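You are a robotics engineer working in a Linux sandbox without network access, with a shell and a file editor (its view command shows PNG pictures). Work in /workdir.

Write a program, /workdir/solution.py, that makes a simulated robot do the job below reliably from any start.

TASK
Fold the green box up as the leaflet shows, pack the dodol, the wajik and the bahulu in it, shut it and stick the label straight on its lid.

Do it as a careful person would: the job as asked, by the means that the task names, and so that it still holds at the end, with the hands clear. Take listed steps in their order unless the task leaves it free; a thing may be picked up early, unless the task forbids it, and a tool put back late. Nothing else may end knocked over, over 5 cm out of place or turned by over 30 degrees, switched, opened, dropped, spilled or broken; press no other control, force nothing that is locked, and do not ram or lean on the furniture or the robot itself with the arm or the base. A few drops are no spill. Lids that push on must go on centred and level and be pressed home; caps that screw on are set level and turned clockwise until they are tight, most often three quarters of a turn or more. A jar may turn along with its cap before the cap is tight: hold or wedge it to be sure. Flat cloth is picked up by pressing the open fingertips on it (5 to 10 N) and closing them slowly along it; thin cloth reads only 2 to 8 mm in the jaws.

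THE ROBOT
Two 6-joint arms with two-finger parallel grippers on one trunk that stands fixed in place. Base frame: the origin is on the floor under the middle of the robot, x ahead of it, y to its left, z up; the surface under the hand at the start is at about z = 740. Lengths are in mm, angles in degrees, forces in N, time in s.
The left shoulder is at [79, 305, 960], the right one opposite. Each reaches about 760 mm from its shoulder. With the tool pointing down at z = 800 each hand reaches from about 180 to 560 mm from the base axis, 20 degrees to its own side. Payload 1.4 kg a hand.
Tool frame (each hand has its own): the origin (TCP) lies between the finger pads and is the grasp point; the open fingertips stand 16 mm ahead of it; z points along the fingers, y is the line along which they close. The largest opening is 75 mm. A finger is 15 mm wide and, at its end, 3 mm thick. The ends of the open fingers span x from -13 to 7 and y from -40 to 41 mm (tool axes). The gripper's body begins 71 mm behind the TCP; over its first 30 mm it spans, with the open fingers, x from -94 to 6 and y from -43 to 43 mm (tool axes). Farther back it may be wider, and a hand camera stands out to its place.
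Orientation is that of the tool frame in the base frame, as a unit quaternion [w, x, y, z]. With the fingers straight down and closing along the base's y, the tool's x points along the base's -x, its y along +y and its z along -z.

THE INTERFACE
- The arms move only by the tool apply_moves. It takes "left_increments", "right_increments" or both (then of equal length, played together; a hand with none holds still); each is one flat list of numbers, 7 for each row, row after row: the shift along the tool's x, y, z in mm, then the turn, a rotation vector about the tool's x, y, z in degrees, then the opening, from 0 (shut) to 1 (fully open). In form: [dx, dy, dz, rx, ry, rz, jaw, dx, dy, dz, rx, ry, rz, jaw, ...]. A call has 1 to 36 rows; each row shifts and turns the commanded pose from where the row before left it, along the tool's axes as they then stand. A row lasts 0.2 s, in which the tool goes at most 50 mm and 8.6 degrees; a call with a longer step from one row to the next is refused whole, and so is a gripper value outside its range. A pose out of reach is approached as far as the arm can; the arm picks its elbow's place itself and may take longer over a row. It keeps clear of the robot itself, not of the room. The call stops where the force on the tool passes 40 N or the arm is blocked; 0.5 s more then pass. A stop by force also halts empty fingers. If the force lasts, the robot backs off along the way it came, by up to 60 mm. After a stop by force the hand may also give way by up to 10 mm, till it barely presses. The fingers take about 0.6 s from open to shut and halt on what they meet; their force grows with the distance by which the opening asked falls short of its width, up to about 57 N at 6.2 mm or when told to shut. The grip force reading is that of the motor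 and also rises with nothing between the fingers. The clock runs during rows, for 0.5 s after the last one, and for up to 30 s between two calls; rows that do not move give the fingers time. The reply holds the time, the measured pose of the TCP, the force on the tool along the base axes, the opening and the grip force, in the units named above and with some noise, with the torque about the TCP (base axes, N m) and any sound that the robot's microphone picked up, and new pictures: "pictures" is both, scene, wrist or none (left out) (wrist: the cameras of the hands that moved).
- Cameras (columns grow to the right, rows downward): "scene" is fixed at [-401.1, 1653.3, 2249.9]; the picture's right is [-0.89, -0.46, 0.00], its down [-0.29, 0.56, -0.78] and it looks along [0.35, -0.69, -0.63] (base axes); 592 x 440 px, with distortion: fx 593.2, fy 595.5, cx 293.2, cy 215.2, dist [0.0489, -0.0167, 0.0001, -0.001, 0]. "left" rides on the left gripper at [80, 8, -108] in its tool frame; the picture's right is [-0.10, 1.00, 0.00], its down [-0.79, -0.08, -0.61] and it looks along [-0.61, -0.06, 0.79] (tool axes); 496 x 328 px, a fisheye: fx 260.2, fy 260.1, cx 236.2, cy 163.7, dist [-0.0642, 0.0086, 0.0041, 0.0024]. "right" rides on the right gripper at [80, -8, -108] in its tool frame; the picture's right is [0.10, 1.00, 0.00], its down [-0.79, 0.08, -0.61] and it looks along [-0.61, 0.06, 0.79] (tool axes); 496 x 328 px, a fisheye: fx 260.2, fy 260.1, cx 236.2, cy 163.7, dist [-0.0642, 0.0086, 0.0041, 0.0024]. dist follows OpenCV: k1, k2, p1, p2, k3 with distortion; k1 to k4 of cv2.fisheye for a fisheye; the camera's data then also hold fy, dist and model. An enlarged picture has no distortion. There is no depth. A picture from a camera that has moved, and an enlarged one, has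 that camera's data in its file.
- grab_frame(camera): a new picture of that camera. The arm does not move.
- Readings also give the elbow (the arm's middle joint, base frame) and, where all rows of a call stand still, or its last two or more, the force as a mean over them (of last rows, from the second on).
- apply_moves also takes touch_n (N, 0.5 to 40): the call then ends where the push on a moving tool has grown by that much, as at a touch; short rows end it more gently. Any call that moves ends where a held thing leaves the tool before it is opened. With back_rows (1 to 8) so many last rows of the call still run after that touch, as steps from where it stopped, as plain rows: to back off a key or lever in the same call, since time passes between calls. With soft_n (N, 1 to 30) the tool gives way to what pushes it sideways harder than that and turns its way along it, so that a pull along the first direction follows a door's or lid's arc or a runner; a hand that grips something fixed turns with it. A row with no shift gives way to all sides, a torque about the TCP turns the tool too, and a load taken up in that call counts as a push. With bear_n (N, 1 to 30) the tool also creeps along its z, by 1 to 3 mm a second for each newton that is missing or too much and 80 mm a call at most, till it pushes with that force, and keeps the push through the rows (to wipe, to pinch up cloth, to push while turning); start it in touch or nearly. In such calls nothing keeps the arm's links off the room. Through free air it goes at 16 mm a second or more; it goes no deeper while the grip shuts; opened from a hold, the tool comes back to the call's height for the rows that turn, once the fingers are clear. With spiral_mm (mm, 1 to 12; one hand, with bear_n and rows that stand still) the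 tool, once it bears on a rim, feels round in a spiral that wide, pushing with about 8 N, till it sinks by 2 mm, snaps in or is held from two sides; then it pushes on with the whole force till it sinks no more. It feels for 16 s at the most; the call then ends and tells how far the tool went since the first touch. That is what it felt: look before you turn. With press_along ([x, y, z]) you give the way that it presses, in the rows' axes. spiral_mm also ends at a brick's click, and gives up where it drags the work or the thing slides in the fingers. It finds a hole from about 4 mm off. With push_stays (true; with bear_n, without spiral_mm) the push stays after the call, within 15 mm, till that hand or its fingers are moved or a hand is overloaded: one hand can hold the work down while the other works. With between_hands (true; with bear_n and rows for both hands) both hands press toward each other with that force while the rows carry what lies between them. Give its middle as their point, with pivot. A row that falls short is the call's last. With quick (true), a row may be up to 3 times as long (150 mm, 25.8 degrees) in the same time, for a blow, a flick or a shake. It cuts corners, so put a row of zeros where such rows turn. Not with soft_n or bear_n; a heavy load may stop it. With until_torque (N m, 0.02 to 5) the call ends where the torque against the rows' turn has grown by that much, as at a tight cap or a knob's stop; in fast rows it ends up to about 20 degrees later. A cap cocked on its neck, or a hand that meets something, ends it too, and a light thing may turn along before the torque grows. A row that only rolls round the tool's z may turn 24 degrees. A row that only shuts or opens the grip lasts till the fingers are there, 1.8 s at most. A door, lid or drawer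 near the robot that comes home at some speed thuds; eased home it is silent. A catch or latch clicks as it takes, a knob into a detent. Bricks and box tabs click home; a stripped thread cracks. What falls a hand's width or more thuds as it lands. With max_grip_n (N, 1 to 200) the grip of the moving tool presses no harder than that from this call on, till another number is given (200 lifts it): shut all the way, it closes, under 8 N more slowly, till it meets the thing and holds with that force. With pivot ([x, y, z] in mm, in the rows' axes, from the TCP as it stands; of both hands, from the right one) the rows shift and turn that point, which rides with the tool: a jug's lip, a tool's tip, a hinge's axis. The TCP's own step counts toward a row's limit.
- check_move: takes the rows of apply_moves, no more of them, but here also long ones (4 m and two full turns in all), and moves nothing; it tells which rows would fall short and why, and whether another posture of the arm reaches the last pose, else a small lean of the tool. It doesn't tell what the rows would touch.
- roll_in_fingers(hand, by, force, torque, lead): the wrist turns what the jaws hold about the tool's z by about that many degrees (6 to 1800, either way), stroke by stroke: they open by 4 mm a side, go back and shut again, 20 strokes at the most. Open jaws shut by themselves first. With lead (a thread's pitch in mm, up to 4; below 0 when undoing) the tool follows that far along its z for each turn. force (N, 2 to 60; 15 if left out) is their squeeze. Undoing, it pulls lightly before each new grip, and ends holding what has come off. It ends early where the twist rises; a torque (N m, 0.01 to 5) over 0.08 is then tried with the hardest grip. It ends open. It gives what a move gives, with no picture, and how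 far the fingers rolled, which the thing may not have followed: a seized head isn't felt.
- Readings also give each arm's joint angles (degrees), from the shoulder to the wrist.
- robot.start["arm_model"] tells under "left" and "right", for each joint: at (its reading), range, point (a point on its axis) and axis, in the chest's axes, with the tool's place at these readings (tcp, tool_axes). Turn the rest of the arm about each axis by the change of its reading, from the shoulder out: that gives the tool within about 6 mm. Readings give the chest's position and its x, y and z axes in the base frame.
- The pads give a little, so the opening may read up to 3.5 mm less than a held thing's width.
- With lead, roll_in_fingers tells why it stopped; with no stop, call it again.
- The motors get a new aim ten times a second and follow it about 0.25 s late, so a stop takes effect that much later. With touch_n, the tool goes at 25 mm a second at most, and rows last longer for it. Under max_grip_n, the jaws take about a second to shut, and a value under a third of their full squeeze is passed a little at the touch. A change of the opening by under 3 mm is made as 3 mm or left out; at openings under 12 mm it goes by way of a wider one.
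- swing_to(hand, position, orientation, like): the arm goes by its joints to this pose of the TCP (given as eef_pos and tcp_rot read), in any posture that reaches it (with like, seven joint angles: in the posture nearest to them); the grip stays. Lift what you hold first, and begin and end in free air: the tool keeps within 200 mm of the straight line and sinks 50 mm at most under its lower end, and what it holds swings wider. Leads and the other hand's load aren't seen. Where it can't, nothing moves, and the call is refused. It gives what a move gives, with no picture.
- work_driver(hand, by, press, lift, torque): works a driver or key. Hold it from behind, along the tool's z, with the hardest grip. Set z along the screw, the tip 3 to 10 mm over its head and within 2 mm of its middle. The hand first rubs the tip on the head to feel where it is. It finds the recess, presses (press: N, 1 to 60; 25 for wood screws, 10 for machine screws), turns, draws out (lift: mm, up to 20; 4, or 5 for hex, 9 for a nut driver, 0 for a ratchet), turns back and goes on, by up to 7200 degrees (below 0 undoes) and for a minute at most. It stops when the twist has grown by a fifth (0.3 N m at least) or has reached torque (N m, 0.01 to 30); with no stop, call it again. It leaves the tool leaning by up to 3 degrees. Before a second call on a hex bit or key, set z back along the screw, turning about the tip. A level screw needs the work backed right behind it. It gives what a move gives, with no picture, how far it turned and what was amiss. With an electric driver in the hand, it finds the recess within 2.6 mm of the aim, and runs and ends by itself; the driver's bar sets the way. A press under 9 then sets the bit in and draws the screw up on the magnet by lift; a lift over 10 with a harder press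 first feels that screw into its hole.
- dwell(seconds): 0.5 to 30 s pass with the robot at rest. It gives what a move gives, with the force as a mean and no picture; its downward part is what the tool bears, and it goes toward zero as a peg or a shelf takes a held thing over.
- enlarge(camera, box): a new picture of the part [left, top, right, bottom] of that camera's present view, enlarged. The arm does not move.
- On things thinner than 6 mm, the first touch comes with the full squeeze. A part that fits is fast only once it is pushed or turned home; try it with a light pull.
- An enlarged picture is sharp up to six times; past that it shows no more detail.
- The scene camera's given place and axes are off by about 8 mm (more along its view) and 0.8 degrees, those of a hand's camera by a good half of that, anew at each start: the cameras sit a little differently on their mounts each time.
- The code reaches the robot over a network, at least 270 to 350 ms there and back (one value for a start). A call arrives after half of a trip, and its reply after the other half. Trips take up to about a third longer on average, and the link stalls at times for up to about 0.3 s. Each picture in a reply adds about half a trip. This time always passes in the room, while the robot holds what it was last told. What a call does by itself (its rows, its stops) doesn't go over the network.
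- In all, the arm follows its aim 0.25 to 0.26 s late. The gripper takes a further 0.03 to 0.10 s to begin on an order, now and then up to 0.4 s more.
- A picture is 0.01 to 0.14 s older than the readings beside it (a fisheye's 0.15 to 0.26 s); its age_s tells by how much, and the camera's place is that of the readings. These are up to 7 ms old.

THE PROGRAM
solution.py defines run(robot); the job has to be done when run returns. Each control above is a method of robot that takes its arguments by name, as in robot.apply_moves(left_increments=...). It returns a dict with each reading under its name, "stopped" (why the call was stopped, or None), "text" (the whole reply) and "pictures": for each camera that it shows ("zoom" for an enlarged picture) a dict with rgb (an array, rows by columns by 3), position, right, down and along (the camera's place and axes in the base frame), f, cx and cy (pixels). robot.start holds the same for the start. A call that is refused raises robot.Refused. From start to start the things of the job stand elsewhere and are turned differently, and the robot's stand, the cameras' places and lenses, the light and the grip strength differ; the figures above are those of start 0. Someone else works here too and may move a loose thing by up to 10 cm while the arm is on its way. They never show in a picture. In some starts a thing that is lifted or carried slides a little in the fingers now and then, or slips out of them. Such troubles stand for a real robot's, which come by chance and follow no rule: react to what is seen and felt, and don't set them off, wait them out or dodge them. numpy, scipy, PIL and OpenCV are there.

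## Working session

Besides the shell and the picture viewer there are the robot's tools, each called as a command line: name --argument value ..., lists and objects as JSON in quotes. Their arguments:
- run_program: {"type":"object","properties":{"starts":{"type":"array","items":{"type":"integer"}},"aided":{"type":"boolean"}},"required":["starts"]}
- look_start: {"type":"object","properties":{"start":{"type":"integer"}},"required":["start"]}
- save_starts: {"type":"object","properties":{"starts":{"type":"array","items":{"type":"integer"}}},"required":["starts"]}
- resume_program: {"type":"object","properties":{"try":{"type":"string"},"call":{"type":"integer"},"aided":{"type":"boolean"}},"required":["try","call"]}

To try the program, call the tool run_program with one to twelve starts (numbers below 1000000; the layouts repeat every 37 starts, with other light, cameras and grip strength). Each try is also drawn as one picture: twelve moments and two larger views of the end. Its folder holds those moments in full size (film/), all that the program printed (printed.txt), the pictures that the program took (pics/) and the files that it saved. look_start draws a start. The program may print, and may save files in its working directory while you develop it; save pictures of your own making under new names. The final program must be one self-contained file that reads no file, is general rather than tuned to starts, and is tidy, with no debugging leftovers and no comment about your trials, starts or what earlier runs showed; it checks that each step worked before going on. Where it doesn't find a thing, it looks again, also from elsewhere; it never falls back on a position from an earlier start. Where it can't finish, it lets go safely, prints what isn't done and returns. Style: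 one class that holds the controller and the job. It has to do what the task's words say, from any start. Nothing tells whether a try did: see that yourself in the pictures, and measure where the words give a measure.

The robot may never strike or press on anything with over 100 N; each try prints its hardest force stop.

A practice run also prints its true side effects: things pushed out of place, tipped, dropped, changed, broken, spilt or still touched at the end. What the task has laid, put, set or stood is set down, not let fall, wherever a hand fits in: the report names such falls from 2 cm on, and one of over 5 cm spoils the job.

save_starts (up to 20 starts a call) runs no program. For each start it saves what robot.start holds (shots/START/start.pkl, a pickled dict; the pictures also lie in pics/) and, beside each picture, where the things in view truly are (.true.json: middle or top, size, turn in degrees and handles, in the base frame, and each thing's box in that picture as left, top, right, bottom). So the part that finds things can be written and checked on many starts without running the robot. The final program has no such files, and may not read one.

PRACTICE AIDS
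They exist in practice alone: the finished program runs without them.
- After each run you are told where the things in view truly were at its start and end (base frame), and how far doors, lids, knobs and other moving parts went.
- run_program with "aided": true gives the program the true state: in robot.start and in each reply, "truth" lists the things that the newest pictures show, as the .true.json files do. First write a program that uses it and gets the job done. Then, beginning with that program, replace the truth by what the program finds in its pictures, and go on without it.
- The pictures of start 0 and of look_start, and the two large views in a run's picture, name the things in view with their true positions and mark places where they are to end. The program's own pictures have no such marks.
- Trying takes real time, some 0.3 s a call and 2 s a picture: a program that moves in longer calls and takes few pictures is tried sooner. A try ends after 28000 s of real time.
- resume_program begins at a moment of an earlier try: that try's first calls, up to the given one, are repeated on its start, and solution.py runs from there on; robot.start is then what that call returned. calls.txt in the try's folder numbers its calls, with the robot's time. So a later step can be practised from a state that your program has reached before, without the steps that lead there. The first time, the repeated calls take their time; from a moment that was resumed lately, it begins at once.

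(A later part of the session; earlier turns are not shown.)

```bash
cd /workdir; cat > /tmp/e4.py <<'EOF'
from ed import edit
edit('50_pack.py', (('    def shut_step(self, askew, bent):', '        step.after, step.disturbs, tuck ='), '''    def shut_step(self, heel, bent):
        """The front finger pushes the tuck down till the jaws hold tuck and lid as a wedge. The hand swings the wedge over
        till the tuck's end is behind the front wall and lets the tuck go, and the rear finger pushes the lid home."""
        spot, flip, lean = choices((0, 24, -24, 48, -48), (1, -1), (0, 14, -14, 28, -28))
        x, costs = X * flip[:, None], abs(lean) / 4 + abs(spot) / 8
        upright = aimed(-Z * cos(lean[:, None]) + x * sin(lean[:, None]), x)
        start, rest, corner = self.angles["lid"], self.angles["tuck"], self.panels["tuck"].hinge * Y
        first, caught = np.clip(start, 28, 48), max(rest + 12, 100)

        def at(angles, tilt, point, finger, jaw, force, **more):
            tip = np.c_[-6.3 * np.sign(lean), finger * np.sign(upright[:, 1, 1]) * jaw / 2, 0 * lean]
            return to(placed(spin(X, tilt) @ upright, point + X * spot[:, None], tip), jaw=jaw, at=tip, force=force, angles=angles, **more)

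        def on_tuck(lid, tuck, clear=0, up=0, **more):
            angles = {"lid": lid, "tuck": tuck}
            frames = self.folded(angles)
            front, rear, normal = carry(frames["tuck"], corner + 43 * Y), carry(frames["lid"], corner - heel * Y), frames["lid"][:3, 2]
            tilt = max(np.degrees(np.arctan2(*(rear - front)[:0:-1])), -14)
            jaw = (rear - front) @ normal / (spin(X, tilt) @ Y @ normal) + clear
            push = frames["tuck"][:3, 2] * self.moment("tuck", tuck) / 43 if clear else normal * self.moment("lid", lid) / 90 - Z * 1.2
            return at(angles, tilt, front + up * Z, -1, min(jaw, OPEN), push, **more)

        def on_lid(lid, back, tilt=0, jaw=OPEN, up=0, press=0.8, **more):
            point = carry(self.folded({"lid": lid})["lid"], corner - back * Y)
            return at({"lid": lid, "tuck": 90 + (90 - lid) * 0.7}, tilt, point + up * Z, 1, jaw, -Z * press, **more)

        above = on_tuck(start, rest, OPEN, 55)
        step = self.step(
            "shut the lid", self.shut, costs, ("lid", "tuck"), above=[above], near=[on_tuck(start, rest, OPEN, 12)],
            over=[on_tuck(start + (first - start) * t, rest + (caught - rest) * t ** 1.5, 12 - 9 * t, rows=2) for t in (0, 0.25, 0.5, 0.75, 1)],
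            down=[on_tuck(max(lid, first), np.interp(lid, (first, first + 16), (caught, bent)) if lid < 52 else bent, rows=2)
                  for lid in (32, 37, 42, 47, 52, 57, 62, 66)],
            home=[on_lid(67, heel, 13, 56, rows=3), on_lid(69, heel - 4, rows=3), on_lid(80, 34, rows=3), on_lid(90, 26, press=3.5, rows=4), to(rows=2)],
            press=[on_lid(90, 26, press=LID_PRESS, rows=4)], leave=[on_lid(90, 26, press=0, rows=4), on_lid(90, 26, up=70, press=0)],
            away=[dict(above, angles={"lid": 45})])
'''),
('''(abs(askew - 6), self.shut_step(askew, bent)) for askew in (6, 12, 0)]''', '''(abs(heel - 48), self.shut_step(heel, bent)) for heel in (48, 54, 42)]'''))
EOF
PYTHONPATH=. python3 /tmp/e4.py; ./mk.sh x2; python3 - <<'EOF'
s=open('/workdir/sim/tr.py').read()
s=s.replace("    for k in prog.SWEETS: b =","    f = .13 / sum(r.m.body(k).mass[0] for k in p.panels)\n    for k in p.panels: b = r.m.body(k).id; r.m.body_inertia[b] *= f; r.m.body_mass[b] *= f\n    for k in prog.SWEETS: b =",1)
open('/workdir/sim/tr.py','w').write(s)
EOF
cd sim; (TAG=a timeout 500 python3 s1.py "dict(pre8,wing=91,tuck=62)" "(340,0,-145)" shut_lid 1 & TAG=b timeout 500 python3 s1.py "dict(pre8,wing=91,tuck=70)" "(340,0,-145)" shut_lid 1; wait);  bash lg.sh a 8; bash lg.sh b 8
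```

```text
b 60 {'front': (83, 85), 'lid': (80, 83), 'tuck': (90, 93)}
a 58 {'front': (85, 85), 'lid': (89, 89), 'tuck': (89, 89)}
[48] near t=109.9 | r tip[-29.9  49.7 195.1] err[ 0.5 -3.6 -0.1] F[-11.    0.3   4.2] w75.0 g0 B335,-11,741,-144,0 l=1.9 tf=63.1
[50] over t=113.8 | r tip[-30.    1.3 124.5] err[ 0.4  0.4 -1. ] F[-1.2 -0.   5. ] w62.7 g1 B335,-11,741,-144,0 l=33.2 tf=97.9
[52] down t=118.8 | r tip[-30.5 -26.3  74.6] err[-0.  -7.9 -3.3] F[11.1  6.6  1.2] w50.3 g3 B335,-11,741,-144,0 l=72.9 tf=105.6
[53] home t=122.6 | r tip[-29.  -51.4  64.9] err[ 1.4 10.5 -2.7] F[3.5 3.3 4.8] w75.0 g0 B335,-11,741,-144,0 fw=85.9 l=92.2 tf=86.9
[54] press t=124.3 | r tip[-29.1 -50.9  64.1] err[ 1.3 11.  -3.6] F[ 1.5  2.3 22.9] w75.1 g1 B335,-11,741,-145,0 fw=85.6 l=92.8 tf=86.3
[56] leave t=141.0 | r tip[-31.9 -59.9 139.2] err[-1.4  1.8  1.6] F[ 0.8  0.4 -3.4] w75.0 g0 B336,-12,741,-145,0 fw=84.5 l=91.7 tf=87.3
[57] away t=144.1 | r tip[-30.6  54.  238.5] err[-0.2  0.8  0.3] F[13.4 -2.1 -6.6] w75.0 g0 B336,-12,741,-145,0 fw=84.5 l=89.4 tf=89.1
   INSPECT True {'lid': (79, 89)}
=== shut the lid by right t=98.8 cost -25 along [-2.4 -2.3 -9.4] box [ 339.3   -0.4 -145.1] 
[48] near t=109.9 | r tip[-29.9  46.7 188.8] err[ 0.6 -3.4 -1. ] F[-9.2  0.1  4. ] w75.0 g0 B335,-11,741,-144,0 l=1.9 tf=71.2
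[51] over t=114.8 | r tip[-30.1   1.5 124.6] err[ 0.5  1.  -0.3] F[-1.2  0.1  4.9] w60.0 g1 B335,-11,741,-144,0 l=30.7 tf=101.3
[54] down t=120.8 | r tip[-30.5 -25.4  74.3] err[ 0.  -6.8 -3.2] F[11.7  7.1  0.6] w50.2 g2 B335,-11,741,-144,0 l=72.8 tf=107.4
[55] home t=124.7 | r tip[-29.3 -51.2  64.4] err[ 1.2 10.8 -2.7] F[3.4 3.3 4.8] w75.0 g0 B335,-11,741,-144,0 fw=85.8 l=92.6 tf=86.5
[56] press t=126.3 | r tip[-29.4 -50.7  64. ] err[ 1.2 11.3 -3.1] F[ 1.5  2.5 23.6] w75.1 g1 B335,-11,741,-144,0 fw=85.6 l=92.8 tf=86.3
[58] leave t=143.1 | r tip[-32.  -60.  138.7] err[-1.5  2.   1.6] F[ 0.7  0.1 -3.6] w75.0 g0 B335,-11,741,-144,0 fw=84.9 l=85.5 rlw=93.1 tf=91.8
[59] away t=146.1 | r tip[-30.8  50.9 233.2] err[-0.3  0.8  0.4] F[13.4 -1.1 -5.7] w75.0 g0 B335,-11,741,-144,0 fw=84.9 l=83.4 rlw=93.0 tf=93.4
```

```bash
cd /workdir/sim; cat > s4.py <<'EOF'
"""s4.py list of (tuck, wing, heel, bent, mu, seed)"""
from tr import *
import sim as S
old = S.extras
def ex(s):
    old(s); g = lambda k: np.degrees(s.d.qpos[s.ca[s.cn.index(k)]]); TR.append((g('lid'), g('tuck')))
S.extras = ex
for tuck, wing, heel, bent, mu, seed in eval(sys.argv[1]):
    TR = []
    p, r = fresh(9, dict(pre8, wing=wing, tuck=tuck), (340, 0, -145), seed); r.film = False
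    for g in range(r.m.ngeom):
        n = r.m.geom(g).name
        if re.match(r'(left|right)(f\d| ?finger| ?pad)', n) and mu: r.m.geom_friction[g, 0] = mu
    for i, k in enumerate(prog.SWEETS):
        a = r.m.jnt_qposadr[r.m.body(k).jntadr[0]]; P = inv(p.offset) @ p.box @ planar((i - 1) * 54, 3, 0, 12.3); r.d.qpos[a:a + 3] = P[:3, 3] / 1e3; r.d.qpos[a + 3:a + 7] = Rotation.from_matrix(P[:3, :3]).as_quat()[[3, 0, 1, 2]]; p.note(k, p.box @ planar((i - 1) * 54, 3, 0, 0))
    step = p.shut_step(heel, bent); TR.clear(); res = do(p, step)
    L, T = np.array(TR).T; z = 104.6 * cos(L) + 58 * cos(L + T); y = 54.1 - 104.6 * sin(L) - 58 * sin(L + T); k = np.argmax(z < 0)
    print((tuck, wing, heel, bent, mu, seed), res and (res[0].hand, res[1], res[2].round()), 'cross lid %.0f tuck %.0f margin %.1f' % (L[k], T[k], y[k] + 51), 'max T %.0f' % T.max(), 'end %.0f %.0f' % (L[-1], T[-1]), flush=True)
EOF
grep -n "extras\|^import\|^from\|exec(" sim.py | head; python3 - <<'EOF'
import pickle,sys
sys.path.insert(0,'/workdir/sim')
import sim
s,r,c=pickle.load(open('/workdir/sim/out/run_start9/ck0.pkl','rb'))
print([(r.m.geom(g).name, r.m.geom_friction[g,0]) for g in range(r.m.ngeom) if r.m.geom(g).name.startswith('left')][:14])
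EOF
```

```text
2:import glob, json, pickle, os, sys, time
3:import mujoco as mj
4:exec(''.join(open(f).read() for f in sorted(glob.glob('/workdir/src/[0-2]*.py'))))
5:from scipy.spatial import ConvexHull
11:exec(open('/workdir/sim/par.py').read())
114:        crease(s, np.degrees(d.qpos[s.ca]), .02); extras(s)
[('left palm#3', np.float64(0.5)), ('left motor#4', np.float64(0.5)), ('left camera#5', np.float64(0.5)), ('left stalk#6', np.float64(0.5)), ('left finger#7', np.float64(0.55)), ('left finger#8', np.float64(0.55)), ('left finger#9', np.float64(0.55)), ('left pad#10', np.float64(1.0)), ('left finger#11', np.float64(0.55)), ('left finger#12', np.float64(0.55)), ('left pad#13', np.float64(1.0)), ('left front ear#37', np.float64(0.5)), ('left wing#42', np.float64(0.5)), ('left back ear#44', np.float64(0.5))]
```

```bash
cd /workdir/sim; sed -i 's/^from tr import \*$/from tr import *\nimport re/' s4.py; (TAG=a timeout 560 python3 s4.py "[(62,91,48,120,0,0),(62,91,54,120,0,0),(62,91,48,132,0,0),(62,91,54,132,0,0),(62,91,42,132,0,0),(62,91,48,132,.6,0),(62,91,48,132,1.2,0)]" > /tmp/a.txt 2>&1 & TAG=b timeout 560 python3 s4.py "[(92,91,48,120,0,0),(92,91,48,132,0,0),(92,91,48,132,.6,0),(62,91,48,120,.6,0),(62,91,54,132,.6,0),(62,91,54,144,.6,0),(62,82,54,132,0,0)]" > /tmp/b.txt 2>&1; wait); cat /tmp/a.txt /tmp/b.txt | tail -30
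```

```text
(62, 91, 48, 120, 0, 0) ('right', 'ok', array([ 1., -2., -0.])) cross lid 58 tuck 106 margin 0.5 max T 108 end 88 90
(62, 91, 54, 120, 0, 0) ('right', 'ok', array([ 3., -4., -2.])) cross lid 60 tuck 98 margin -7.7 max T 101 end 59 54
(62, 91, 48, 132, 0, 0) ('right', 'ok', array([ 3., -5., -1.])) cross lid 57 tuck 117 margin 11.8 max T 120 end 89 90
(62, 91, 54, 132, 0, 0) ('right', 'ok', array([ 2., -4., -0.])) cross lid 57 tuck 112 margin 5.9 max T 114 end 90 89
(62, 91, 42, 132, 0, 0) ('right', 'ok', array([ 3., -3., -1.])) cross lid 58 tuck 110 margin 4.7 max T 116 end 89 89
(62, 91, 48, 132, 0.6, 0) ('right', 'ok', array([ 4., -5., -1.])) cross lid 57 tuck 114 margin 8.2 max T 119 end 89 89
(62, 91, 48, 132, 1.2, 0) ('right', 'ok', array([-3.,  4.,  2.])) cross lid 57 tuck 122 margin 16.2 max T 122 end 87 91
(92, 91, 48, 120, 0, 0) ('right', 'ok', array([-2.,  4.,  2.])) cross lid 57 tuck 113 margin 7.3 max T 114 end 67 100
(92, 91, 48, 132, 0, 0) ('right', 'ok', array([-0.,  2.,  1.])) cross lid 56 tuck 120 margin 14.6 max T 123 end 65 99
(92, 91, 48, 132, 0.6, 0) ('right', 'ok', array([-2.,  5.,  2.])) cross lid 57 tuck 118 margin 12.3 max T 122 end 66 100
(62, 91, 48, 120, 0.6, 0) ('right', 'ok', array([ 1., -1., -0.])) cross lid 58 tuck 105 margin -1.0 max T 108 end 89 89
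(62, 91, 54, 132, 0.6, 0) ('right', 'ok', array([ 3., -1., -0.])) cross lid 58 tuck 108 margin 2.7 max T 111 end 91 88
(62, 91, 54, 144, 0.6, 0) ('right', 'ok', array([ 5., -5.,  0.])) cross lid 57 tuck 131 margin 25.0 max T 132 end 86 92
(62, 82, 54, 132, 0, 0) ('right', 'ok', array([ 1., -1.,  1.])) cross lid 57 tuck 118 margin 12.7 max T 119 end 92 87
```

```bash
cd /workdir; sed -i 's/bent, lay = self.random.uniform(120, 120 + min(a\["lid"\], 40) \/ 2), self.lay_step/bent, lay = 138 + min(a["lid"], 40) \/ 5, self.lay_step/; s/for heel in (48, 54, 42)\]/for heel in (48, 52, 44)]/' src/50_pack.py; ./mk.sh x2; cd sim; head -c 900 s2.py; echo; cat > s5.py <<'EOF'
"""s5.py xs  -> tidy or pack"""
from tr import *
xs, stage = eval(sys.argv[1]), sys.argv[2]
p, r = fresh(9, pre7, eval(sys.argv[3]), int(os.environ.get('SEED', 0)))
def setb(k, P):
    a = r.m.jnt_qposadr[r.m.body(k).jntadr[0]]; P = inv(p.offset) @ P; r.d.qpos[a:a + 3] = P[:3, 3] / 1e3; r.d.qpos[a + 3:a + 7] = Rotation.from_matrix(P[:3, :3]).as_quat()[[3, 0, 1, 2]]
for k, x in zip(prog.SWEETS, xs):
    P = p.box @ planar(x, 3, 0, 12.3) if x is not None else planar(330, 330, 20, 749.1); setb(k, P); P[2, 3] = 740; p.note(k, P)
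def show():
    print([np.r_[(inv(r.B('floor')) @ r.B(k))[:3, 3], heading(inv(r.B('floor')) @ r.B(k))].round() for k in prog.SWEETS], flush=True)
for i in range(4):
    if (p.tidy() if stage == 'tidy' else p.pack('bahulu')): break
    show()
keep(r)
EOF
(TAG=a timeout 560 python3 s5.py "(-60,65,3)" tidy "(340,0,-145)" > /tmp/a.txt 2>&1 & TAG=b timeout 560 python3 s5.py "(-32,37,None)" pack "(360,40,-100)" > /tmp/b.txt 2>&1; wait); cat /tmp/a.txt /tmp/b.txt | tail -30; bash lg.sh a 12; bash lg.sh b 22
```

```text
from tr import *
state, place, n = eval(sys.argv[1]), eval(sys.argv[2]), int(sys.argv[3])
p, r = fresh(9, state, place, int(os.environ.get('SEED', 0)))
for i in range(n):
    p.advance([(0, p.roll_step(os.environ.get('SIDE','left')))])
    if p.now('left top') > 70: break
keep(r)

Traceback (most recent call last):
  File "/workdir/sim/s5.py", line 12, in <module>
    if (p.tidy() if stage == 'tidy' else p.pack('bahulu')): break
        ~~~~~~^^
  File "/workdir/sim/out/run_start9_a/prog.py", line 2254, in tidy
    self.advance([(0, self.gather_step(int(np.sign(x)), abs(x)))])
    ~~~~~~~~~~~~^^^^^^^^^^^^^^^^^^^^^^^^^^^^^^^^^^^^^^^^^^^^^^^^^^
  File "/workdir/sim/out/run_start9_a/prog.py", line 2043, in advance
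    raise Snag("no step can be done with the box where it is")
prog.Snag: no step can be done with the box where it is
[array([-53.,   6.,  12.,  -5.]), array([55.,  6., 12.,  5.]), array([-280.,  -80.,    9.,  120.])]
[array([-53.,   6.,  12.,  -5.]), array([57.,  6., 12.,  4.]), array([  3.,  -3.,  12., 179.])]
   SOUND heard click, click
   SOUND heard click, click
=== make room by right t=99.1 cost -21 along [ 0.   5.3 -8.5] box [ 359.8   39.8 -100.1] 
[49] near t=112.0 | r tip[ 5.2  7.9 31.7] err[ 1.6 -1.2 -2.4] F[-1.4 -0.9  3.3] w0 g23 B354,30,741,-99,0 tf=21.4
[51] down t=114.4 | r tip[ 3.9  8.6 11.7] err[ 0.4 -0.5 -0.4] F[-2.  -0.4  3.2] w0 g23 B354,30,741,-99,0 tf=21.4
[52] spread t=116.8 | r tip[ 0.2  9.8 12.3] err[0.6 0.7 0.2] F[ 9.4 -3.   1.7] w53.0 g0 B354,30,741,-99,0 tf=21.4
[53] leave t=119.7 | r tip[ -1.3 -14.8  92.7] err[-0.9  0.1  0.6] F[-4.7  3.1 -1.6] w40.0 g0 B354,30,741,-99,0 tf=21.4
   INSPECT True {'right inner': (80, 90)}
[62] near t=143.1 | l tip[-273.2  -73.5   30.4] err[-0.1  0.1  0.1] F[-1.7 -0.6  6.4] w68.0 g0 B354,30,741,-99,0 tf=21.4
[63] down t=144.7 | l tip[-273.5  -72.8    6.9] err[-0.4  0.8  0.6] F[-2.9 -0.2  6.5] w68.0 g0 B354,30,741,-99,0 tf=21.4
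[65] jaw t=146.9 | l tip[-273.2  -73.4    6.6] err[-0.1  0.3  0.4] F[-2.4 -0.3  6.4] w46.0 g6 B354,30,741,-99,0 tf=21.4
[67] up t=149.6 | l tip[-272.4  -74.1   61. ] err[ 0.7 -0.4 -0.2] F[ 0.1  0.4 -6.2] w46.0 g6 B354,30,741,-99,0 tf=21.4
=== put the bahulu by left t=149.6 cost -8 along [ 0.   5.2 -8.6] box [ 357.6   40.5 -100. ] 
[71] near t=157.7 | l tip[ 2.8  5.6 33.1] err[-0.1 -1.  -0.9] F[ 2.2 -0.5  4.7] w45.9 g6 B354,30,741,-99,0 tf=21.4
[73] down t=160.6 | l tip[3.2 8.1 9.9] err[ 0.3 -0.3 -0. ] F[ 2.7 -0.1  5.6] w45.9 g6 B354,30,741,-99,0 tf=21.4
[75] jaw t=163.0 | l tip[2.1 6.4 7.6] err[-0.8 -2.  -2.3] F[ 2.2 -0.1  3.7] w53.0 g0 B354,30,741,-99,0 tf=21.4
[76] up t=165.2 | l tip[  2.5 -27.4 101.9] err[-0.3 -0.5 -0.3] F[ 3.9  7.9 -1.5] w53.0 g0 B354,30,741,-99,0 tf=21.4
```

```bash
cd /workdir; cat > /tmp/e5.py <<'EOF'
from ed import edit
edit('50_pack.py', (('    def gather_step(self, side, edge):', '    def tidy('), '''    def gather_step(self, side):
        """Shut fingers slide down a side wall and draw the sweet there inward, out of the way of the lid's wing."""
        flip, tilt, lean = choices((1, -1), (19, 26), (0, 14, -14, 24, -24))
        turns = spin(Y, -side * tilt) @ spin(Z, 90 * flip) @ spin(Y, 180 + lean)

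        def at(x, z, y=-4, **more):
            return to(placed(turns, np.array([side * x, y, z]), np.outer(-6.3 * np.sign(lean), X)), **more)

        touch = (*SWEETS, *self.side_wall(HANDS[side > 0]))
        return self.step("gather the sweets", self.play_all, abs(lean) / 4 + tilt / 8, touch, above=[at(55, 100, -24, jaw=OPEN)],
                         near=[to(jaw=0, rows=3), at(74, 66), at(85.5, 30)], draw=[at(86, 15, rows=3), at(80, 15, rows=4), to(rows=2)],
                         leave=[at(80, 30), at(74, 66), at(55, 100, -24)])

'''), ('self.gather_step(int(np.sign(x)), abs(x))', 'self.gather_step(int(np.sign(x)))'))
EOF
PYTHONPATH=. python3 /tmp/e5.py; ./mk.sh x2; cd sim; (TAG=a timeout 560 python3 s5.py "(-60,65,3)" tidy "(340,0,-145)" > /tmp/a.txt 2>&1 & TAG=b timeout 560 python3 s5.py "(-66,62,3)" tidy "(360,40,-100)" > /tmp/b.txt 2>&1; wait); cat /tmp/a.txt /tmp/b.txt | tail -30; bash lg.sh a 12; bash lg.sh b 12
```

```text
Traceback (most recent call last):
  File "/workdir/sim/s5.py", line 12, in <module>
    if (p.tidy() if stage == 'tidy' else p.pack('bahulu')): break
        ~~~~~~^^
  File "/workdir/sim/out/run_start9_a/prog.py", line 2253, in tidy
    self.advance([(0, self.gather_step(int(np.sign(x))))])
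    ~~~~~~~~~~~~^^^^^^^^^^^^^^^^^^^^^^^^^^^^^^^^^^^^^^^^^^
  File "/workdir/sim/out/run_start9_a/prog.py", line 2043, in advance
    raise Snag("no step can be done with the box where it is")
prog.Snag: no step can be done with the box where it is
Traceback (most recent call last):
  File "/workdir/sim/s5.py", line 12, in <module>
    if (p.tidy() if stage == 'tidy' else p.pack('bahulu')): break
        ~~~~~~^^
  File "/workdir/sim/out/run_start9_b/prog.py", line 2253, in tidy
    self.advance([(0, self.gather_step(int(np.sign(x))))])
    ~~~~~~~~~~~~^^^^^^^^^^^^^^^^^^^^^^^^^^^^^^^^^^^^^^^^^^
  File "/workdir/sim/out/run_start9_b/prog.py", line 2043, in advance
    raise Snag("no step can be done with the box where it is")
prog.Snag: no step can be done with the box where it is
   SOUND heard click, click
   SOUND heard click, click
```

```bash
cd /workdir; grep -n "def gap" -B1 -A16 src/15_room.py; grep -n "def slabs" -A16 src/15_room.py; cd sim; cat > /tmp/g.py <<'EOF'
import sys; sys.path.insert(0,'/workdir/sim')
from tr import *
p, r = fresh(9, pre7, (360,40,-100))
s = p.gather_step(1)
print(s.gaps['left'].round())
for k, slabs in enumerate(s.slabs):
    b = p.hand_balls('left', s.goals[:, k], s.jaws[:, k])
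    print(k, s.goals[0, k, :3, 3], {n: round(p.gap(b, {n: sl}, s.touch).max()) for n, sl in slabs.items() if p.gap(b, {n: sl}, s.touch).max() < 3})
EOF
python3 /tmp/g.py
```

```text
58-
59:    def gap(self, centres, slabs, touch=()):
60-        """What balls have to spare from slabs. The fingers may come nearer, and may touch some."""
61-        is_finger = np.arange(centres.shape[-2]) < len(self.fingers)
62-        spare, gaps = self.radii[:len(is_finger)] + np.where(is_finger, 2, 7), np.full(centres.shape[:-2], 99.0)
63-        for name, (place, low, high) in slabs.items():
64-            first = len(self.fingers) if name in touch else 0
65-            distance = box_distance(carry(inv(place), centres[..., first:, :]), low, high)
66-            gaps = np.minimum(gaps, (distance - spare[first:]).min(-1))
67-        return gaps
68-
69-    def room(self, body, touch=()):
70-        """What an arm has to spare from the robot's trunk and mast, its own shoulder, the table and the things that stand about."""
71-        true, count = body[..., 1, :, :], len(self.fingers)
72-        trunk = (box_distance(body[..., self.rim, :], *PLATE) - self.radii[self.rim]).min(-1) - (25, 8)
73-        above = true[..., 2] - self.radii - TABLE
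74-        table = np.minimum(above[..., count:].min(-1) - 7, np.where(above[..., :count].min(-1) < -4, -9, 99))
75-        hand, (elbow, shoulder) = self.rim[:-9], np.moveaxis(body[..., 0, -2:, None, :], -3, 0)
48:    def slabs(self, angles=None, place=np.eye(4)):
49-        """The panels that stand off the table and the sweets in the box, as slabs (pose, low corner, high corner)."""
50-        return {**{name: (place @ fold, np.r_[panel.outline.min(0), 0] + 18 * Y * ("wing" in name),
51-                           np.r_[panel.outline.max(0), 2 * HALF_CARD])
52-                   for (name, panel), fold in zip(self.panels.items(), self.folded(angles).values())
53-                   if (panel.outline @ fold[2, :2]).max() + fold[2, 3] > 8},
54-                **{name: block(place @ spot, SWEET) for name, spot in self.packed.items()}}
55-
56-    def box_slabs(self):
57-        return self.slabs(place=self.box) if self.box_places else {}
58-
59-    def gap(self, centres, slabs, touch=()):
60-        """What balls have to spare from slabs. The fingers may come nearer, and may touch some."""
61-        is_finger = np.arange(centres.shape[-2]) < len(self.fingers)
62-        spare, gaps = self.radii[:len(is_finger)] + np.where(is_finger, 2, 7), np.full(centres.shape[:-2], 99.0)
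63-        for name, (place, low, high) in slabs.items():
64-            first = len(self.fingers) if name in touch else 0
[-33. -37. -21. -27.  -3. -30. -36. -20. -28.  -3. -12. -21. -15. -10. -16. -14. -23. -15. -10. -15.]
0 [ 55. -24. 100.] {}
1 [ 55. -24. 100.] {}
2 [74. -4. 66.] {'tuck': -2}
3 [85.5 -4.  30. ] {}
4 [86. -4. 15.] {}
5 [80. -4. 15.] {}
6 [80. -4. 30.] {}
7 [74. -4. 66.] {'tuck': -2}
8 [ 55. -24. 100.] {}
```

```bash
cd /workdir; cat > /tmp/e5.py <<'EOF'
from ed import edit
edit('50_pack.py', ('choices((1, -1), (19, 26), (0, 14, -14, 24, -24))', 'choices((1, -1), (19, 26), (14, -14, 24, -24, 32, -32))'),
 ('def at(x, z, y=-4, **more):\n            return to(placed(turns, np.array([side * x, y, z])', 'def at(x, z, **more):\n            return to(placed(turns, np.array([side * x, min(8 - z / 3, 0), z])'),
 ('above=[at(55, 100, -24, jaw=OPEN)]', 'above=[at(55, 100, jaw=OPEN)]'), ('at(74, 66), at(55, 100, -24)]', 'at(74, 66), at(55, 100)]'))
EOF
PYTHONPATH=. python3 /tmp/e5.py; ./mk.sh x2; cd sim; python3 /tmp/g.py | head -3; (TAG=a timeout 560 python3 s5.py "(-60,65,3)" tidy "(340,0,-145)" > /tmp/a.txt 2>&1 & TAG=b timeout 560 python3 s5.py "(-66,62,3)" tidy "(360,40,-100)" > /tmp/b.txt 2>&1; wait); cat /tmp/a.txt /tmp/b.txt | tail -30; bash lg.sh a 12; bash lg.sh b 12
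```

```text
[-36. -22. -28.  -2. -21.   9. -34. -22. -29.  -2. -21.   3. -19. -13. -14. -18. -11. -39. -19. -13. -14. -16. -11. -39.]
0 [ 54.5 -31.4 101.4] {}
1 [ 54.5 -31.4 101.4] {}
[array([-59.,   3.,  12.,  -2.]), array([61., -7., 12.,  3.]), array([ 2., -5., 12., -1.])]
[array([-59.,   2.,  12.,  -2.]), array([61., -7., 12.,  3.]), array([ 2., -5., 12., -1.])]
[array([-59.,   2.,  12.,  -2.]), array([61., -7., 12.,  3.]), array([ 2., -5., 12., -1.])]
[array([-59.,   2.,  12.,  -2.]), array([61., -7., 12.,  3.]), array([ 2., -5., 12., -1.])]
[array([-65.,   4.,  12.,   0.]), array([63.,  5., 12.,  0.]), array([ 4.,  4., 12.,  0.])]
[array([-65.,   4.,  12.,   0.]), array([63.,  5., 12.,  0.]), array([ 4.,  4., 12.,  0.])]
[array([-64.,   3.,  12.,   0.]), array([63.,  5., 12.,  0.]), array([ 4.,  4., 12.,  0.])]
   SOUND heard click, click
=== slide by front by right t=102.6 cost -33 along [  0.   0. -10.] box [ 341.     1.1 -144.9] to [ 360.8  -39.1 -136.9]
[50] pinch t=118.0 | r tip[ 46.3 -54.5  34.1] err[ 1.5 -0.4 -0.6] F[-2.7 -2.9  5.5] w2.8 g40 B334,-10,742,-144,0 tf=21.4
[52] leave t=122.5 | r tip[ 44.3 -56.7  89.9] err[-0.7 -2.6  0.8] F[ 0.8 -1.5 -4. ] w34.0 g0 B353,-44,741,-136,0 tf=21.4
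=== gather the sweets by right t=133.2 cost -12 along [ 2.8  5.3 -8. ] box [ 358.2  -33.5 -136.7] 
SNAG the right hand has no free way
=== gather the sweets by right t=144.4 cost -12 along [ 2.8  5.3 -8. ] box [ 358.5  -33.  -136.7] 
SNAG the right hand has no free way
=== gather the sweets by right t=155.7 cost -11 along [ 2.8  5.3 -8. ] box [ 357.8  -32.2 -137. ] 
SNAG the right hand has no free way
=== gather the sweets by right t=99.0 cost -21 along [-2.8  5.3 -8. ] box [ 360.1   39.5 -100.1] 
[49] near t=113.2 | r tip[-84.    2.9  32.3] err[ 0.5 -0.5 -0.8] F[ 7.9 -4.1  2.6] w0 g23 B354,30,741,-99,0 tf=21.4
[52] draw t=117.9 | r tip[-86.2   5.   25.2] err[-7.2 -0.4  7.1] F[-9.8  1.5 -1. ] w0 g24 B355,30,741,-99,0 tf=21.4
[53] leave t=120.3 | r tip[-54.2 -19.6 103.8] err[-0.3  0.4  0.6] F[-7.5  4.5 -0.7] w0 g23 B355,30,741,-99,0 tf=21.4
=== gather the sweets by right t=134.6 cost -23 along [-2.8  5.3 -8. ] box [ 359.2   40.3 -100. ] 
[61] near t=151.8 | r tip[-83.9   2.8  32.3] err[ 0.5 -0.5 -0.8] F[ 7.9 -4.3  2.8] w0 g23 B355,30,741,-99,0 tf=21.4
[63] draw t=155.5 | r tip[-86.5   5.1  25.1] err[-7.6 -0.2  7. ] F[-9.2  1.7 -0.5] w0 g24 B355,30,741,-100,0 tf=21.4
[64] leave t=157.9 | r tip[-54.1 -19.6 103.9] err[-0.2  0.4  0.7] F[-7.3  3.7 -1.3] w0 g23 B355,30,741,-100,0 tf=21.4
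=== gather the sweets by right t=170.0 cost -22 along [-2.8  5.3 -8. ] box [ 360.1   40.2 -100.1] 
[72] near t=185.4 | r tip[-83.9   2.9  32.3] err[ 0.5 -0.5 -0.8] F[ 7.8 -3.8  2.1] w0 g23 B355,30,741,-100,0 tf=21.4
[74] draw t=189.0 | r tip[-86.5   5.2  25.1] err[-7.6 -0.1  6.9] F[-9.7  2.3 -0.5] w0 g24 B355,30,741,-100,0 tf=21.4
[75] leave t=191.4 | r tip[-54.2 -19.6 103.8] err[-0.2  0.4  0.7] F[-7.5  3.6 -1.3] w0 g23 B355,30,741,-100,0 tf=21.4
```

```bash
cd /workdir; cat > /tmp/e5.py <<'EOF'
from ed import edit
edit('50_pack.py', (('    def gather_step(self, side):', '    def play_all('), ''), ('"tuck", yaw, 152))', '"tuck", yaw, 148))'))
edit('60_work.py', ('''            self.persist("the sweets are in the way of the lid", self.tidy, 8)\n''', ''))
EOF
PYTHONPATH=. python3 /tmp/e5.py; sed -i "s/p.persist('tidy', p.tidy, 8); report_things(p); //" ex/x2.py; ./mk.sh x2; cat vw.py; cat an21.py; grep -n "def wrappers" -A16 src/25_things.py; ls runs | tail -22; ls runs/037_start13 | head -20
```

```text
"""helpers for offline work on logged views"""
import pickle,glob,re,sys,time,json,os
exec(''.join(open(f).read() for f in sorted(glob.glob('/workdir/src/[0-8]*.py'))))
np.set_printoptions(precision=1,suppress=True,linewidth=200)
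TN=lambda n:'green box '+{'front':'front wall','back':'back wall','tuck':'tuck flap'}.get(n,n.replace('inner','inner wall').replace('outer','outer wall').replace('top','wall top').replace('wing','lid wing'))
def load(run):
    L=pickle.load(open(run+'/log.pkl','rb')); p=Packer(SimpleNamespace(start=L['start'])); V=L['views']; p.final=L['learnt']
    for h in HANDS:
        p.arms[h].learnt=L['learnt'][h]
        c=np.vstack([v['camera']['rgb'][::6,::6].reshape(-1,3) for v in V[:20] if v['h']==h]).astype(float); p.arms[h].white=np.median(c[c.min(1)>np.percentile(c.min(1),60)],0)
    v=V[min(19,len(V)-1)]; p.box_places=list(v['box']); t=v['truth']['green box']; p.offset=p.box@inv(planar(*t['centre'][:2],t['yaw'])); p.T={}
    for w in V[::-1]: p.T.update(w['truth'])
    p.reply=v['reply']; p.table_edge=150
    return p,V
def setup(p,v,final=None):
    for h in HANDS: p.arms[h].learnt=(final or v['learnt'])[h]
    p.reply=v['reply']; view=p.prepare(v['h'],v['camera']); view.q=v['q']
    p.angles=dict(v['angles']); p.unsure=dict(v['unsure']); p.box_places=list(v['box']); return view
def pic(p,f,jaw=75):
    """a view from a saved picture; the other arm is taken as parked"""
    h=re.search('(left|right).png',f)[1]; c=json.load(open(f[:-3]+'json')); c=c.get('camera',c) if isinstance(c.get('camera'),dict) else c
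    c={**p.robot.start['pictures'][h],**{k:c[k] for k in ('position','right','down','along')},'rgb':cv2.imread(f)[...,::-1].copy()}
    p.reply=dict(p.reply)
    for k,T in ((h,camera_pose(c)@inv(p.arms[h].mount)),(OTHER[h],pose(aimed(-Z,(-1,-.3*SIDE[OTHER[h]],0)),(260,420*SIDE[OTHER[h]],930)))):
        T=T@shift(0,0,-TIP); p.reply[k+'_eef_pos']=T[:3,3]; p.reply[k+'_tcp_rot']=Rotation.from_matrix(T[:3,:3]).as_quat()[[3,0,1,2]]; p.reply[k+'_grip_width']=jaw
    v=p.prepare(h,c); v.file=f; return v
def truth_pose(p,name,z=TABLE): t=p.T[name]; return p.offset@planar(*t['centre'][:2],t['yaw'],z)
def rectify(p,view,P,half=100,k=2):
    g=np.stack(np.meshgrid(np.arange(-half,half,1/k),np.arange(half,-half,-1/k),[0]),-1)[:,:,0]; px=project(view.camera,carry(inv(p.eye(view))@P,g)).astype(np.float32)
    return cv2.remap(view.camera['rgb'],px[...,0],px[...,1],cv2.INTER_CUBIC)
def true_angles(p,v): return {n:v['truth'].get(TN(n),{}).get('now',0.) for n in list(p.panels)[1:]}
def draw(p,view,eye,angles,k=2):
    im=cv2.resize(view.camera['rgb'],None,fx=k,fy=k,interpolation=cv2.INTER_CUBIC)
    if eye is not None:
        e=p.find_edges(view,eye,angles,2); px=project(view.camera,carry(inv(eye),e.points))
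        for u,s,o in zip(px,e.strength,e.off): cv2.circle(im,tuple(((u+.5)*k).astype(int)),1,(255,255,0) if s>.14 and abs(o)<1.3 else (255,0,0),-1)
    return im
def save(name,ims,cols):
    ims=ims+[0*ims[0]]*(-len(ims)%cols); cv2.imwrite(f'/workdir/v/{name}.png',np.vstack([np.hstack(ims[i:i+cols]) for i in range(0,len(ims),cols)])[...,::-1])
from vw import *
p,V=load('runs/037_start13')
ims=[]
for v in V:
    if v['n'] in (499,503,533,556,558,577,579,581,583,602,604,606):
        view=setup(p,v)
        i=V.index(v); nxt=V[min(i+1,len(V)-1)]
        im=cv2.resize(view.camera['rgb'],None,fx=.8,fy=.8,interpolation=cv2.INTER_AREA)
        cv2.putText(im,f"{v['n']} {v['h']} {'fit' if v['fit'] else 'NONE'}",(4,14),0,.5,(255,255,0),1); ims.append(im)
save('a',ims,4)
17:    def wrappers(self, view):
18-        """For each sweet, the pixels that have the colour of its wrapper."""
19-        red, green, blue = np.moveaxis(view.rgb / self.arms[view.hand].white, -1, 0)
20-        warm, hue = (red - blue > 0.26 * red + 0.02) & (red > green), (green - blue) / np.maximum(red - blue, 1e-3)
21-        return {name: warm & (hue > low) & (hue < high) for name, (low, high) in SWEETS.items()}
22-
23-    def notice(self, view):
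24-        """Notes the sweets that a view shows whole. Returns their poses."""
25-        found = {}
26-        for name, mask in self.wrappers(view).items():
27-            mask = cv2.morphologyEx(np.uint8(mask) * view.free, cv2.MORPH_OPEN, np.ones((2, 2), np.uint8))
28-            options = []
29-            for place, sides in self.footprints(view, cv2.morphologyEx(mask, cv2.MORPH_CLOSE, np.ones((7, 7), np.uint8))):
30-                far = norm(place[:3, 3] - self.eye(view)[:3, 3])
31-                off = abs(sides - SWEET[:2]).max() / (4.2 + 0.012 * far + 15 * self.in_tray(place))
32-                if off < 1 and far < 700 and self.table_edge < place[0, 3] < self.table_edge + 620:
33-                    options.append((off, far, place))
027_start9
028_start0
028_start13
028_start15
028_start2
028_start21
028_start24
028_start3
028_start5
028_start7
028_start9
029_start13
030_start13
031_start13
032_start13
033_start13
034_start13
035_start13
036_start13
037_start13
038_start13
039_start13
calls.txt
ck20_call234.pkl
ck21_call241.pkl
ck22_call270.pkl
ck23_call281.pkl
ck24_call288.pkl
ck25_call303.pkl
ck26_call328.pkl
ck27_call328.pkl
ck28_call353.pkl
ck29_call353.pkl
ck30_call385.pkl
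ck31_call385.pkl
ck32_call395.pkl
ck33_call405.pkl
ck34_call415.pkl
ck35_call435.pkl
ck36_call463.pkl
ck37_call463.pkl
ck38_call476.pkl
```

```bash
cd /workdir; grep -n "^def " src/00_head.py; grep -n "def rays" -A14 src/00_head.py; sed -n 1,16p src/25_things.py; grep -c "look " runs/028_start*/out.txt runs/037_start13/out.txt; ls -la runs/028_start*/log.pkl | awk '{print $5}' | head -3
```

```text
27:def sin(a):
31:def cos(a):
35:def wrap(a):
39:def norm(v):
43:def unit(v):
48:def dot(a, b):
52:def pose(turn=np.eye(3), place=(0, 0, 0)):
59:def shift(*v):
63:def spin(axis, angle):
69:def swing(point, axis, angle):
75:def inv(m):
80:def carry(m, points):
85:def motion(v):
90:def six(m):
95:def planar(x, y, yaw, z=TABLE):
99:def heading(m):
103:def project(camera, points):
120:def rays(camera, pixels):
129:def camera_pose(camera):
134:def sample(image, pixels, outside=np.nan):
138:def dotted(line, gap):
148:def peak(score, offsets, reach):
120:def rays(camera, pixels):
121-    """The ways in which a fisheye sees these pixels, in its own frame."""
122-    angles = np.arange(90.0)
123-    offs = (project(camera, np.c_[sin(angles), 0 * angles, cos(angles)])[:, 0] - camera["cx"]) / camera["f"]
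124-    flat = (pixels - np.array([camera["cx"], camera["cy"]])) / (camera["f"], camera["fy"])
125-    angles = np.interp(norm(flat), offs, angles)
126-    return np.c_[unit(flat) * sin(angles)[:, None], cos(angles)]
127-
128-
129-def camera_pose(camera):
130-    axes = np.c_[camera["right"], camera["down"], camera["along"]]
131-    return pose(Rotation.from_matrix(axes).as_matrix(), camera["position"])
132-
133-
134-def sample(image, pixels, outside=np.nan):

    # ---------------------------------------------------------------- seeing the other things

    def footprints(self, view, mask):
        """For each whole blob of a mask, the rectangle (pose, sides) on which it stands if it is as high as a sweet."""
        eye, whole = self.eye(view), cv2.erode(view.free, np.ones((5, 5), np.uint8), borderValue=0)
        for blob in cv2.findContours(mask, cv2.RETR_EXTERNAL, cv2.CHAIN_APPROX_NONE)[0]:
            ways = rays(view.camera, blob[:, 0]) @ eye[:3, :3].T
            if len(blob) < 50 or ways[:, 2].max() > -0.12 or whole[blob[:, 0, 1], blob[:, 0, 0]].mean() < 0.95:
                continue
            area, cut = cv2.intersectConvexConvex(*(
                cv2.convexHull(np.float32(eye[:2, 3] + ways[:, :2] / ways[:, 2:] * (TABLE + z - eye[2, 3]))) for z in (0, SWEET[2])))
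            if area > 500:
                middle, sides, yaw = cv2.minAreaRect(cut)
                yield planar(*middle, yaw + 90 * (sides[0] > sides[1])), np.sort(sides)

runs/028_start0/out.txt:69
runs/028_start13/out.txt:63
runs/028_start15/out.txt:72
runs/028_start2/out.txt:71
runs/028_start21/out.txt:66
runs/028_start24/out.txt:107
runs/028_start3/out.txt:74
runs/028_start5/out.txt:81
runs/028_start7/out.txt:77
runs/028_start9/out.txt:75
runs/037_start13/out.txt:61
35283766
32279899
36780919
```

```bash
cd /workdir; cat > /tmp/e6.py <<'EOF'
from ed import edit
edit('20_vision.py',
('''                cv2.circle(view.free, tuple(pixel.astype(int)), int(size), 0, -1)
        return view
''', '''                cv2.circle(view.free, tuple(pixel.astype(int)), int(size), 0, -1)
        (red, green, blue), free = np.moveaxis(rgb, -1, 0), view.free > 0
        view.card = (green > 1.25 * red + 4) & (green > 1.08 * blue + 3) & free
        view.bare = (rgb.min(2) > 0.8 * rgb.max(2)) & (view.light > 0.5 * np.percentile(view.light, 90)) & free
        view.rays = rays(camera, np.c_[choices(range(2, rgb.shape[1], 5), range(2, rgb.shape[0], 5))[::1]].T.reshape(2, -1).T)
        return view
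'''.replace('''np.c_[choices(range(2, rgb.shape[1], 5), range(2, rgb.shape[0], 5))[::1]].T.reshape(2, -1).T''', '''np.stack(choices(range(2, rgb.shape[0], 5), range(2, rgb.shape[1], 5))[::-1], -1)''')),
('''    def fit_box(self, view''', '''    def stray(self, view, eye, angles):
        """How much card a view shows outside the model's silhouette, and how much bare table inside it."""
        card, bare = view.card[2::5, 2::5], view.bare[2::5, 2::5]
        points = eye[:3, 3] + 900 * view.rays @ eye[:3, :3].T
        covered = np.uint8(self.hidden(eye[:3, 3], points, self.folded(angles).values())).reshape(card.shape)
        near, inside = (cv2.morphologyEx(covered, way, np.ones((3, 3), np.uint8)) > 0 for way in (cv2.MORPH_DILATE, cv2.MORPH_ERODE))
        blobs = cv2.connectedComponents(np.uint8(card))[1]
        return (card & ~near & np.isin(blobs, blobs[inside])).sum() + (bare & inside).sum()

    def fit_box(self, view'''),
('def hidden(self, eye, points, poses, balls):', 'def hidden(self, eye, points, poses, balls=(np.zeros((0, 3)), 0)):'),
('''        red, green, blue = np.moveaxis(view.rgb, -1, 0)
        evidence = np.where((green > 1.25 * red + 4) & (green > 1.08 * blue + 3), 1.0, -1.0) * view.free
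''', '''        evidence = np.where(view.card, 1.0, -1.0) * view.free
'''))
EOF
PYTHONPATH=. python3 /tmp/e6.py; cat > an22.py <<'EOF'
from vw import *
out=[]
for run in sys.argv[1:]:
    p,V=load('runs/'+run)
    for i,v in enumerate(V[20:-1],20):
        if not v['fit']: continue
        view=setup(p,v); T=true_angles(p,v); t=time.time()
        # the fitted angles are the next look's priors unless a step came between: refit
        p.looks=[SimpleNamespace(hand=h) for h in HANDS for _ in range(6)]; p.remember=lambda *a:None
        f=p.look(v['h'],view,v['guesses'])
        if not f: continue
        bad={n:(round(f.angles[n]),round(T[n])) for n in T if 'top' not in n and 'inner' not in n and abs(f.angles[n]-T[n])>10}
        for h in HANDS:
            a,b=(d[h+' inner']+d[h+' top'] for d in (f.angles,T))
            if abs(a-b)>12: bad[h+' inner']=(round(a),round(b))
        s=p.stray(view,f.eye,f.angles); out.append(s)
        if bad or s>40: print(run[4:],v['n'],'stray',s,'score %.0f share %.2f'%(f.score,f.share),{''.join(w[0] for w in k.split()) if ' ' in k else k:x+(round(f.doubt[k]),) for k,x in bad.items()},flush=True)
print(np.percentile(out,[25,50,75,90,95]))
EOF
(OPENBLAS_NUM_THREADS=1 python3 an22.py 037_start13 028_start2 028_start9 028_start0 028_start3 > /tmp/a.txt 2>&1 & OPENBLAS_NUM_THREADS=1 python3 an22.py 028_start24 028_start5 028_start7 028_start21 028_start15 > /tmp/b.txt 2>&1; wait); wc -l /tmp/a.txt /tmp/b.txt; cut -c1-130 /tmp/a.txt | head -70
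```

```text
  50 /tmp/a.txt
  57 /tmp/b.txt
 107 total
start13 397 stray 70 score 171 share 0.70 {}
start13 407 stray 102 score 216 share 0.70 {}
start13 417 stray 107 score 193 share 0.68 {}
start13 437 stray 64 score 104 share 0.57 {}
start13 453 stray 49 score 213 share 0.69 {}
start13 463 stray 114 score 62 share 0.54 {}
start13 476 stray 47 score 125 share 0.55 {}
start13 483 stray 94 score 71 share 0.55 {}
start13 496 stray 63 score 277 share 0.69 {}
start13 505 stray 153 score 45 share 0.49 {}
start13 533 stray 55 score 116 share 0.66 {'tuck': (88, 9, 2)}
start13 552 stray 48 score 86 share 0.58 {}
start13 556 stray 59 score 78 share 0.57 {}
start13 558 stray 42 score 42 share 0.54 {'tuck': (94, 81, 1)}
start2 170 stray 0 score 339 share 0.84 {'lbe': (-1, -14, 6)}
start2 173 stray 0 score 164 share 0.85 {'lbe': (-1, -14, 7)}
start2 182 stray 1 score 138 share 0.75 {'lbe': (-1, -14, 7), 'rfe': (93, 72, 1)}
start2 189 stray 5 score 167 share 0.86 {'rfe': (72, 57, 2)}
start2 239 stray 0 score 131 share 0.75 {'lfe': (80, 68, 2), 'li': (-6, 43, 3)}
start2 254 stray 51 score 158 share 0.62 {'lo': (35, 50, 1)}
start2 257 stray 0 score 176 share 0.76 {'lfe': (68, 84, 2), 'lo': (35, 50, 2)}
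start2 266 stray 0 score 269 share 0.81 {'lfe': (68, 84, 2)}
start9 141 stray 0 score 143 share 0.70 {'front': (56, 66, 12), 'rfe': (-1, -49, 7)}
start9 143 stray 36 score 113 share 0.58 {'front': (30, 66, 12), 'rfe': (-1, -48, 7)}
start9 147 stray 0 score 83 share 0.53 {'rfe': (-1, -48, 7)}
start9 156 stray 2 score 127 share 0.84 {'rfe': (-48, -26, 7)}
start9 178 stray 0 score 125 share 0.93 {'rbe': (1, -22, 7)}
start9 180 stray 0 score 52 share 0.65 {'rbe': (1, -22, 7)}
start9 275 stray 1 score 130 share 0.64 {'rfe': (74, 93, 1)}
start9 277 stray 2 score 174 share 0.69 {'rfe': (73, 93, 2)}
start9 294 stray 8 score 71 share 0.52 {'ro': (81, 50, 1), 'ri': (184, 94, 3)}
start0 154 stray 7 score 124 share 0.93 {'rbe': (0, -28, 7)}
start0 156 stray 5 score 108 share 0.71 {'rbe': (0, -28, 7)}
start0 161 stray 1 score 105 share 0.63 {'rbe': (0, -28, 7)}
start0 163 stray 1 score 70 share 0.59 {'rbe': (0, -13, 7)}
start0 174 stray 0 score 146 share 0.76 {'rbe': (0, -13, 7)}
start0 176 stray 1 score 116 share 0.75 {'rbe': (0, -13, 7)}
start0 178 stray 0 score 140 share 0.81 {'rbe': (0, -13, 7)}
start0 188 stray 1 score 329 share 0.86 {'rbe': (-1, -13, 5)}
start0 246 stray 10 score 148 share 0.66 {'lbe': (77, 95, 2), 'li': (52, 38, 4)}
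start3 193 stray 0 score 68 share 0.75 {'tuck': (9, -7, 4), 'rbe': (-2, -23, 7)}
start3 195 stray 14 score 118 share 0.76 {'tuck': (9, -7, 2), 'lbe': (-5, -23, 2)}
start3 199 stray 19 score 96 share 0.71 {'tuck': (9, -7, 2), 'lbe': (-5, -23, 2)}
start3 201 stray 5 score 247 share 0.83 {'tuck': (9, -7, 2), 'lbe': (-5, -23, 2)}
start3 203 stray 8 score 69 share 0.83 {'tuck': (9, -7, 2)}
start3 214 stray 1 score 232 share 0.76 {'tuck': (8, -7, 2)}
start3 285 stray 0 score 238 share 0.73 {'lbe': (72, 96, 2)}
start3 287 stray 1 score 152 share 0.74 {'lbe': (72, 96, 2)}
start3 312 stray 2 score 234 share 0.88 {'rfe': (90, 76, 2)}
[ 0.   1.   5.5 21.  48.5]
```

```bash
cd /workdir; cat > an23.py <<'EOF'
from vw import *
run=sys.argv[1]; ns=eval(sys.argv[2]); p,V=load('runs/'+run); ims=[]
for v in V:
    if v['n'] not in ns: continue
    view=setup(p,v); T=true_angles(p,v)
    p.looks=[SimpleNamespace(hand=h) for h in HANDS for _ in range(6)]; p.remember=lambda *a:None
    f=p.look(v['h'],view,v['guesses'])
    im=draw(p,view,f and f.eye,f and f.angles,1)
    if f:
        card,bare=view.card[2::5,2::5],view.bare[2::5,2::5]
        cov=np.uint8(p.hidden(f.eye[:3,3],f.eye[:3,3]+900*view.rays@f.eye[:3,:3].T,p.folded(f.angles).values())).reshape(card.shape)
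        near,inside=(cv2.morphologyEx(cov,w,np.ones((3,3),np.uint8))>0 for w in (cv2.MORPH_DILATE,cv2.MORPH_ERODE))
        for m,c in ((card&~near,(255,0,255)),(bare&inside,(0,0,255))):
            for y,x in zip(*np.nonzero(m)): cv2.circle(im,(int(x*5+2),int(y*5+2)),1,c,-1)
        print(v['n'],{''.join(w[0] for w in k.split()) if ' ' in k else k:(round(f.angles[k]),round(T[k])) for k in T if abs(f.angles[k]-T[k])>3})
    cv2.putText(im,str(v['n']),(4,14),0,.5,(255,0,0),1); ims.append(im)
save('a',ims,3)
EOF
python3 an23.py 037_start13 "(407,463,505,533,552,558)"
```

```text
407 {'lfe': (84, 90), 'rt': (81, 85), 'ri': (99, 94)}
463 {'lfe': (84, 90), 'rfe': (85, 90), 'ri': (102, 94)}
505 {'tuck': (10, 5), 'lfe': (83, 90), 'rfe': (82, 90), 'ri': (102, 95)}
533 {'tuck': (88, 9), 'lfe': (83, 90), 'lt': (89, 86), 'rfe': (83, 90), 'ri': (102, 95)}
552 {'lfe': (82, 90), 'lt': (91, 86), 'li': (97, 94), 'rfe': (83, 90), 'ri': (102, 95)}
558 {'front': (93, 90), 'tuck': (94, 81), 'lfe': (83, 90), 'lt': (91, 85), 'li': (97, 94), 'rfe': (82, 90), 'ri': (102, 95)}
```

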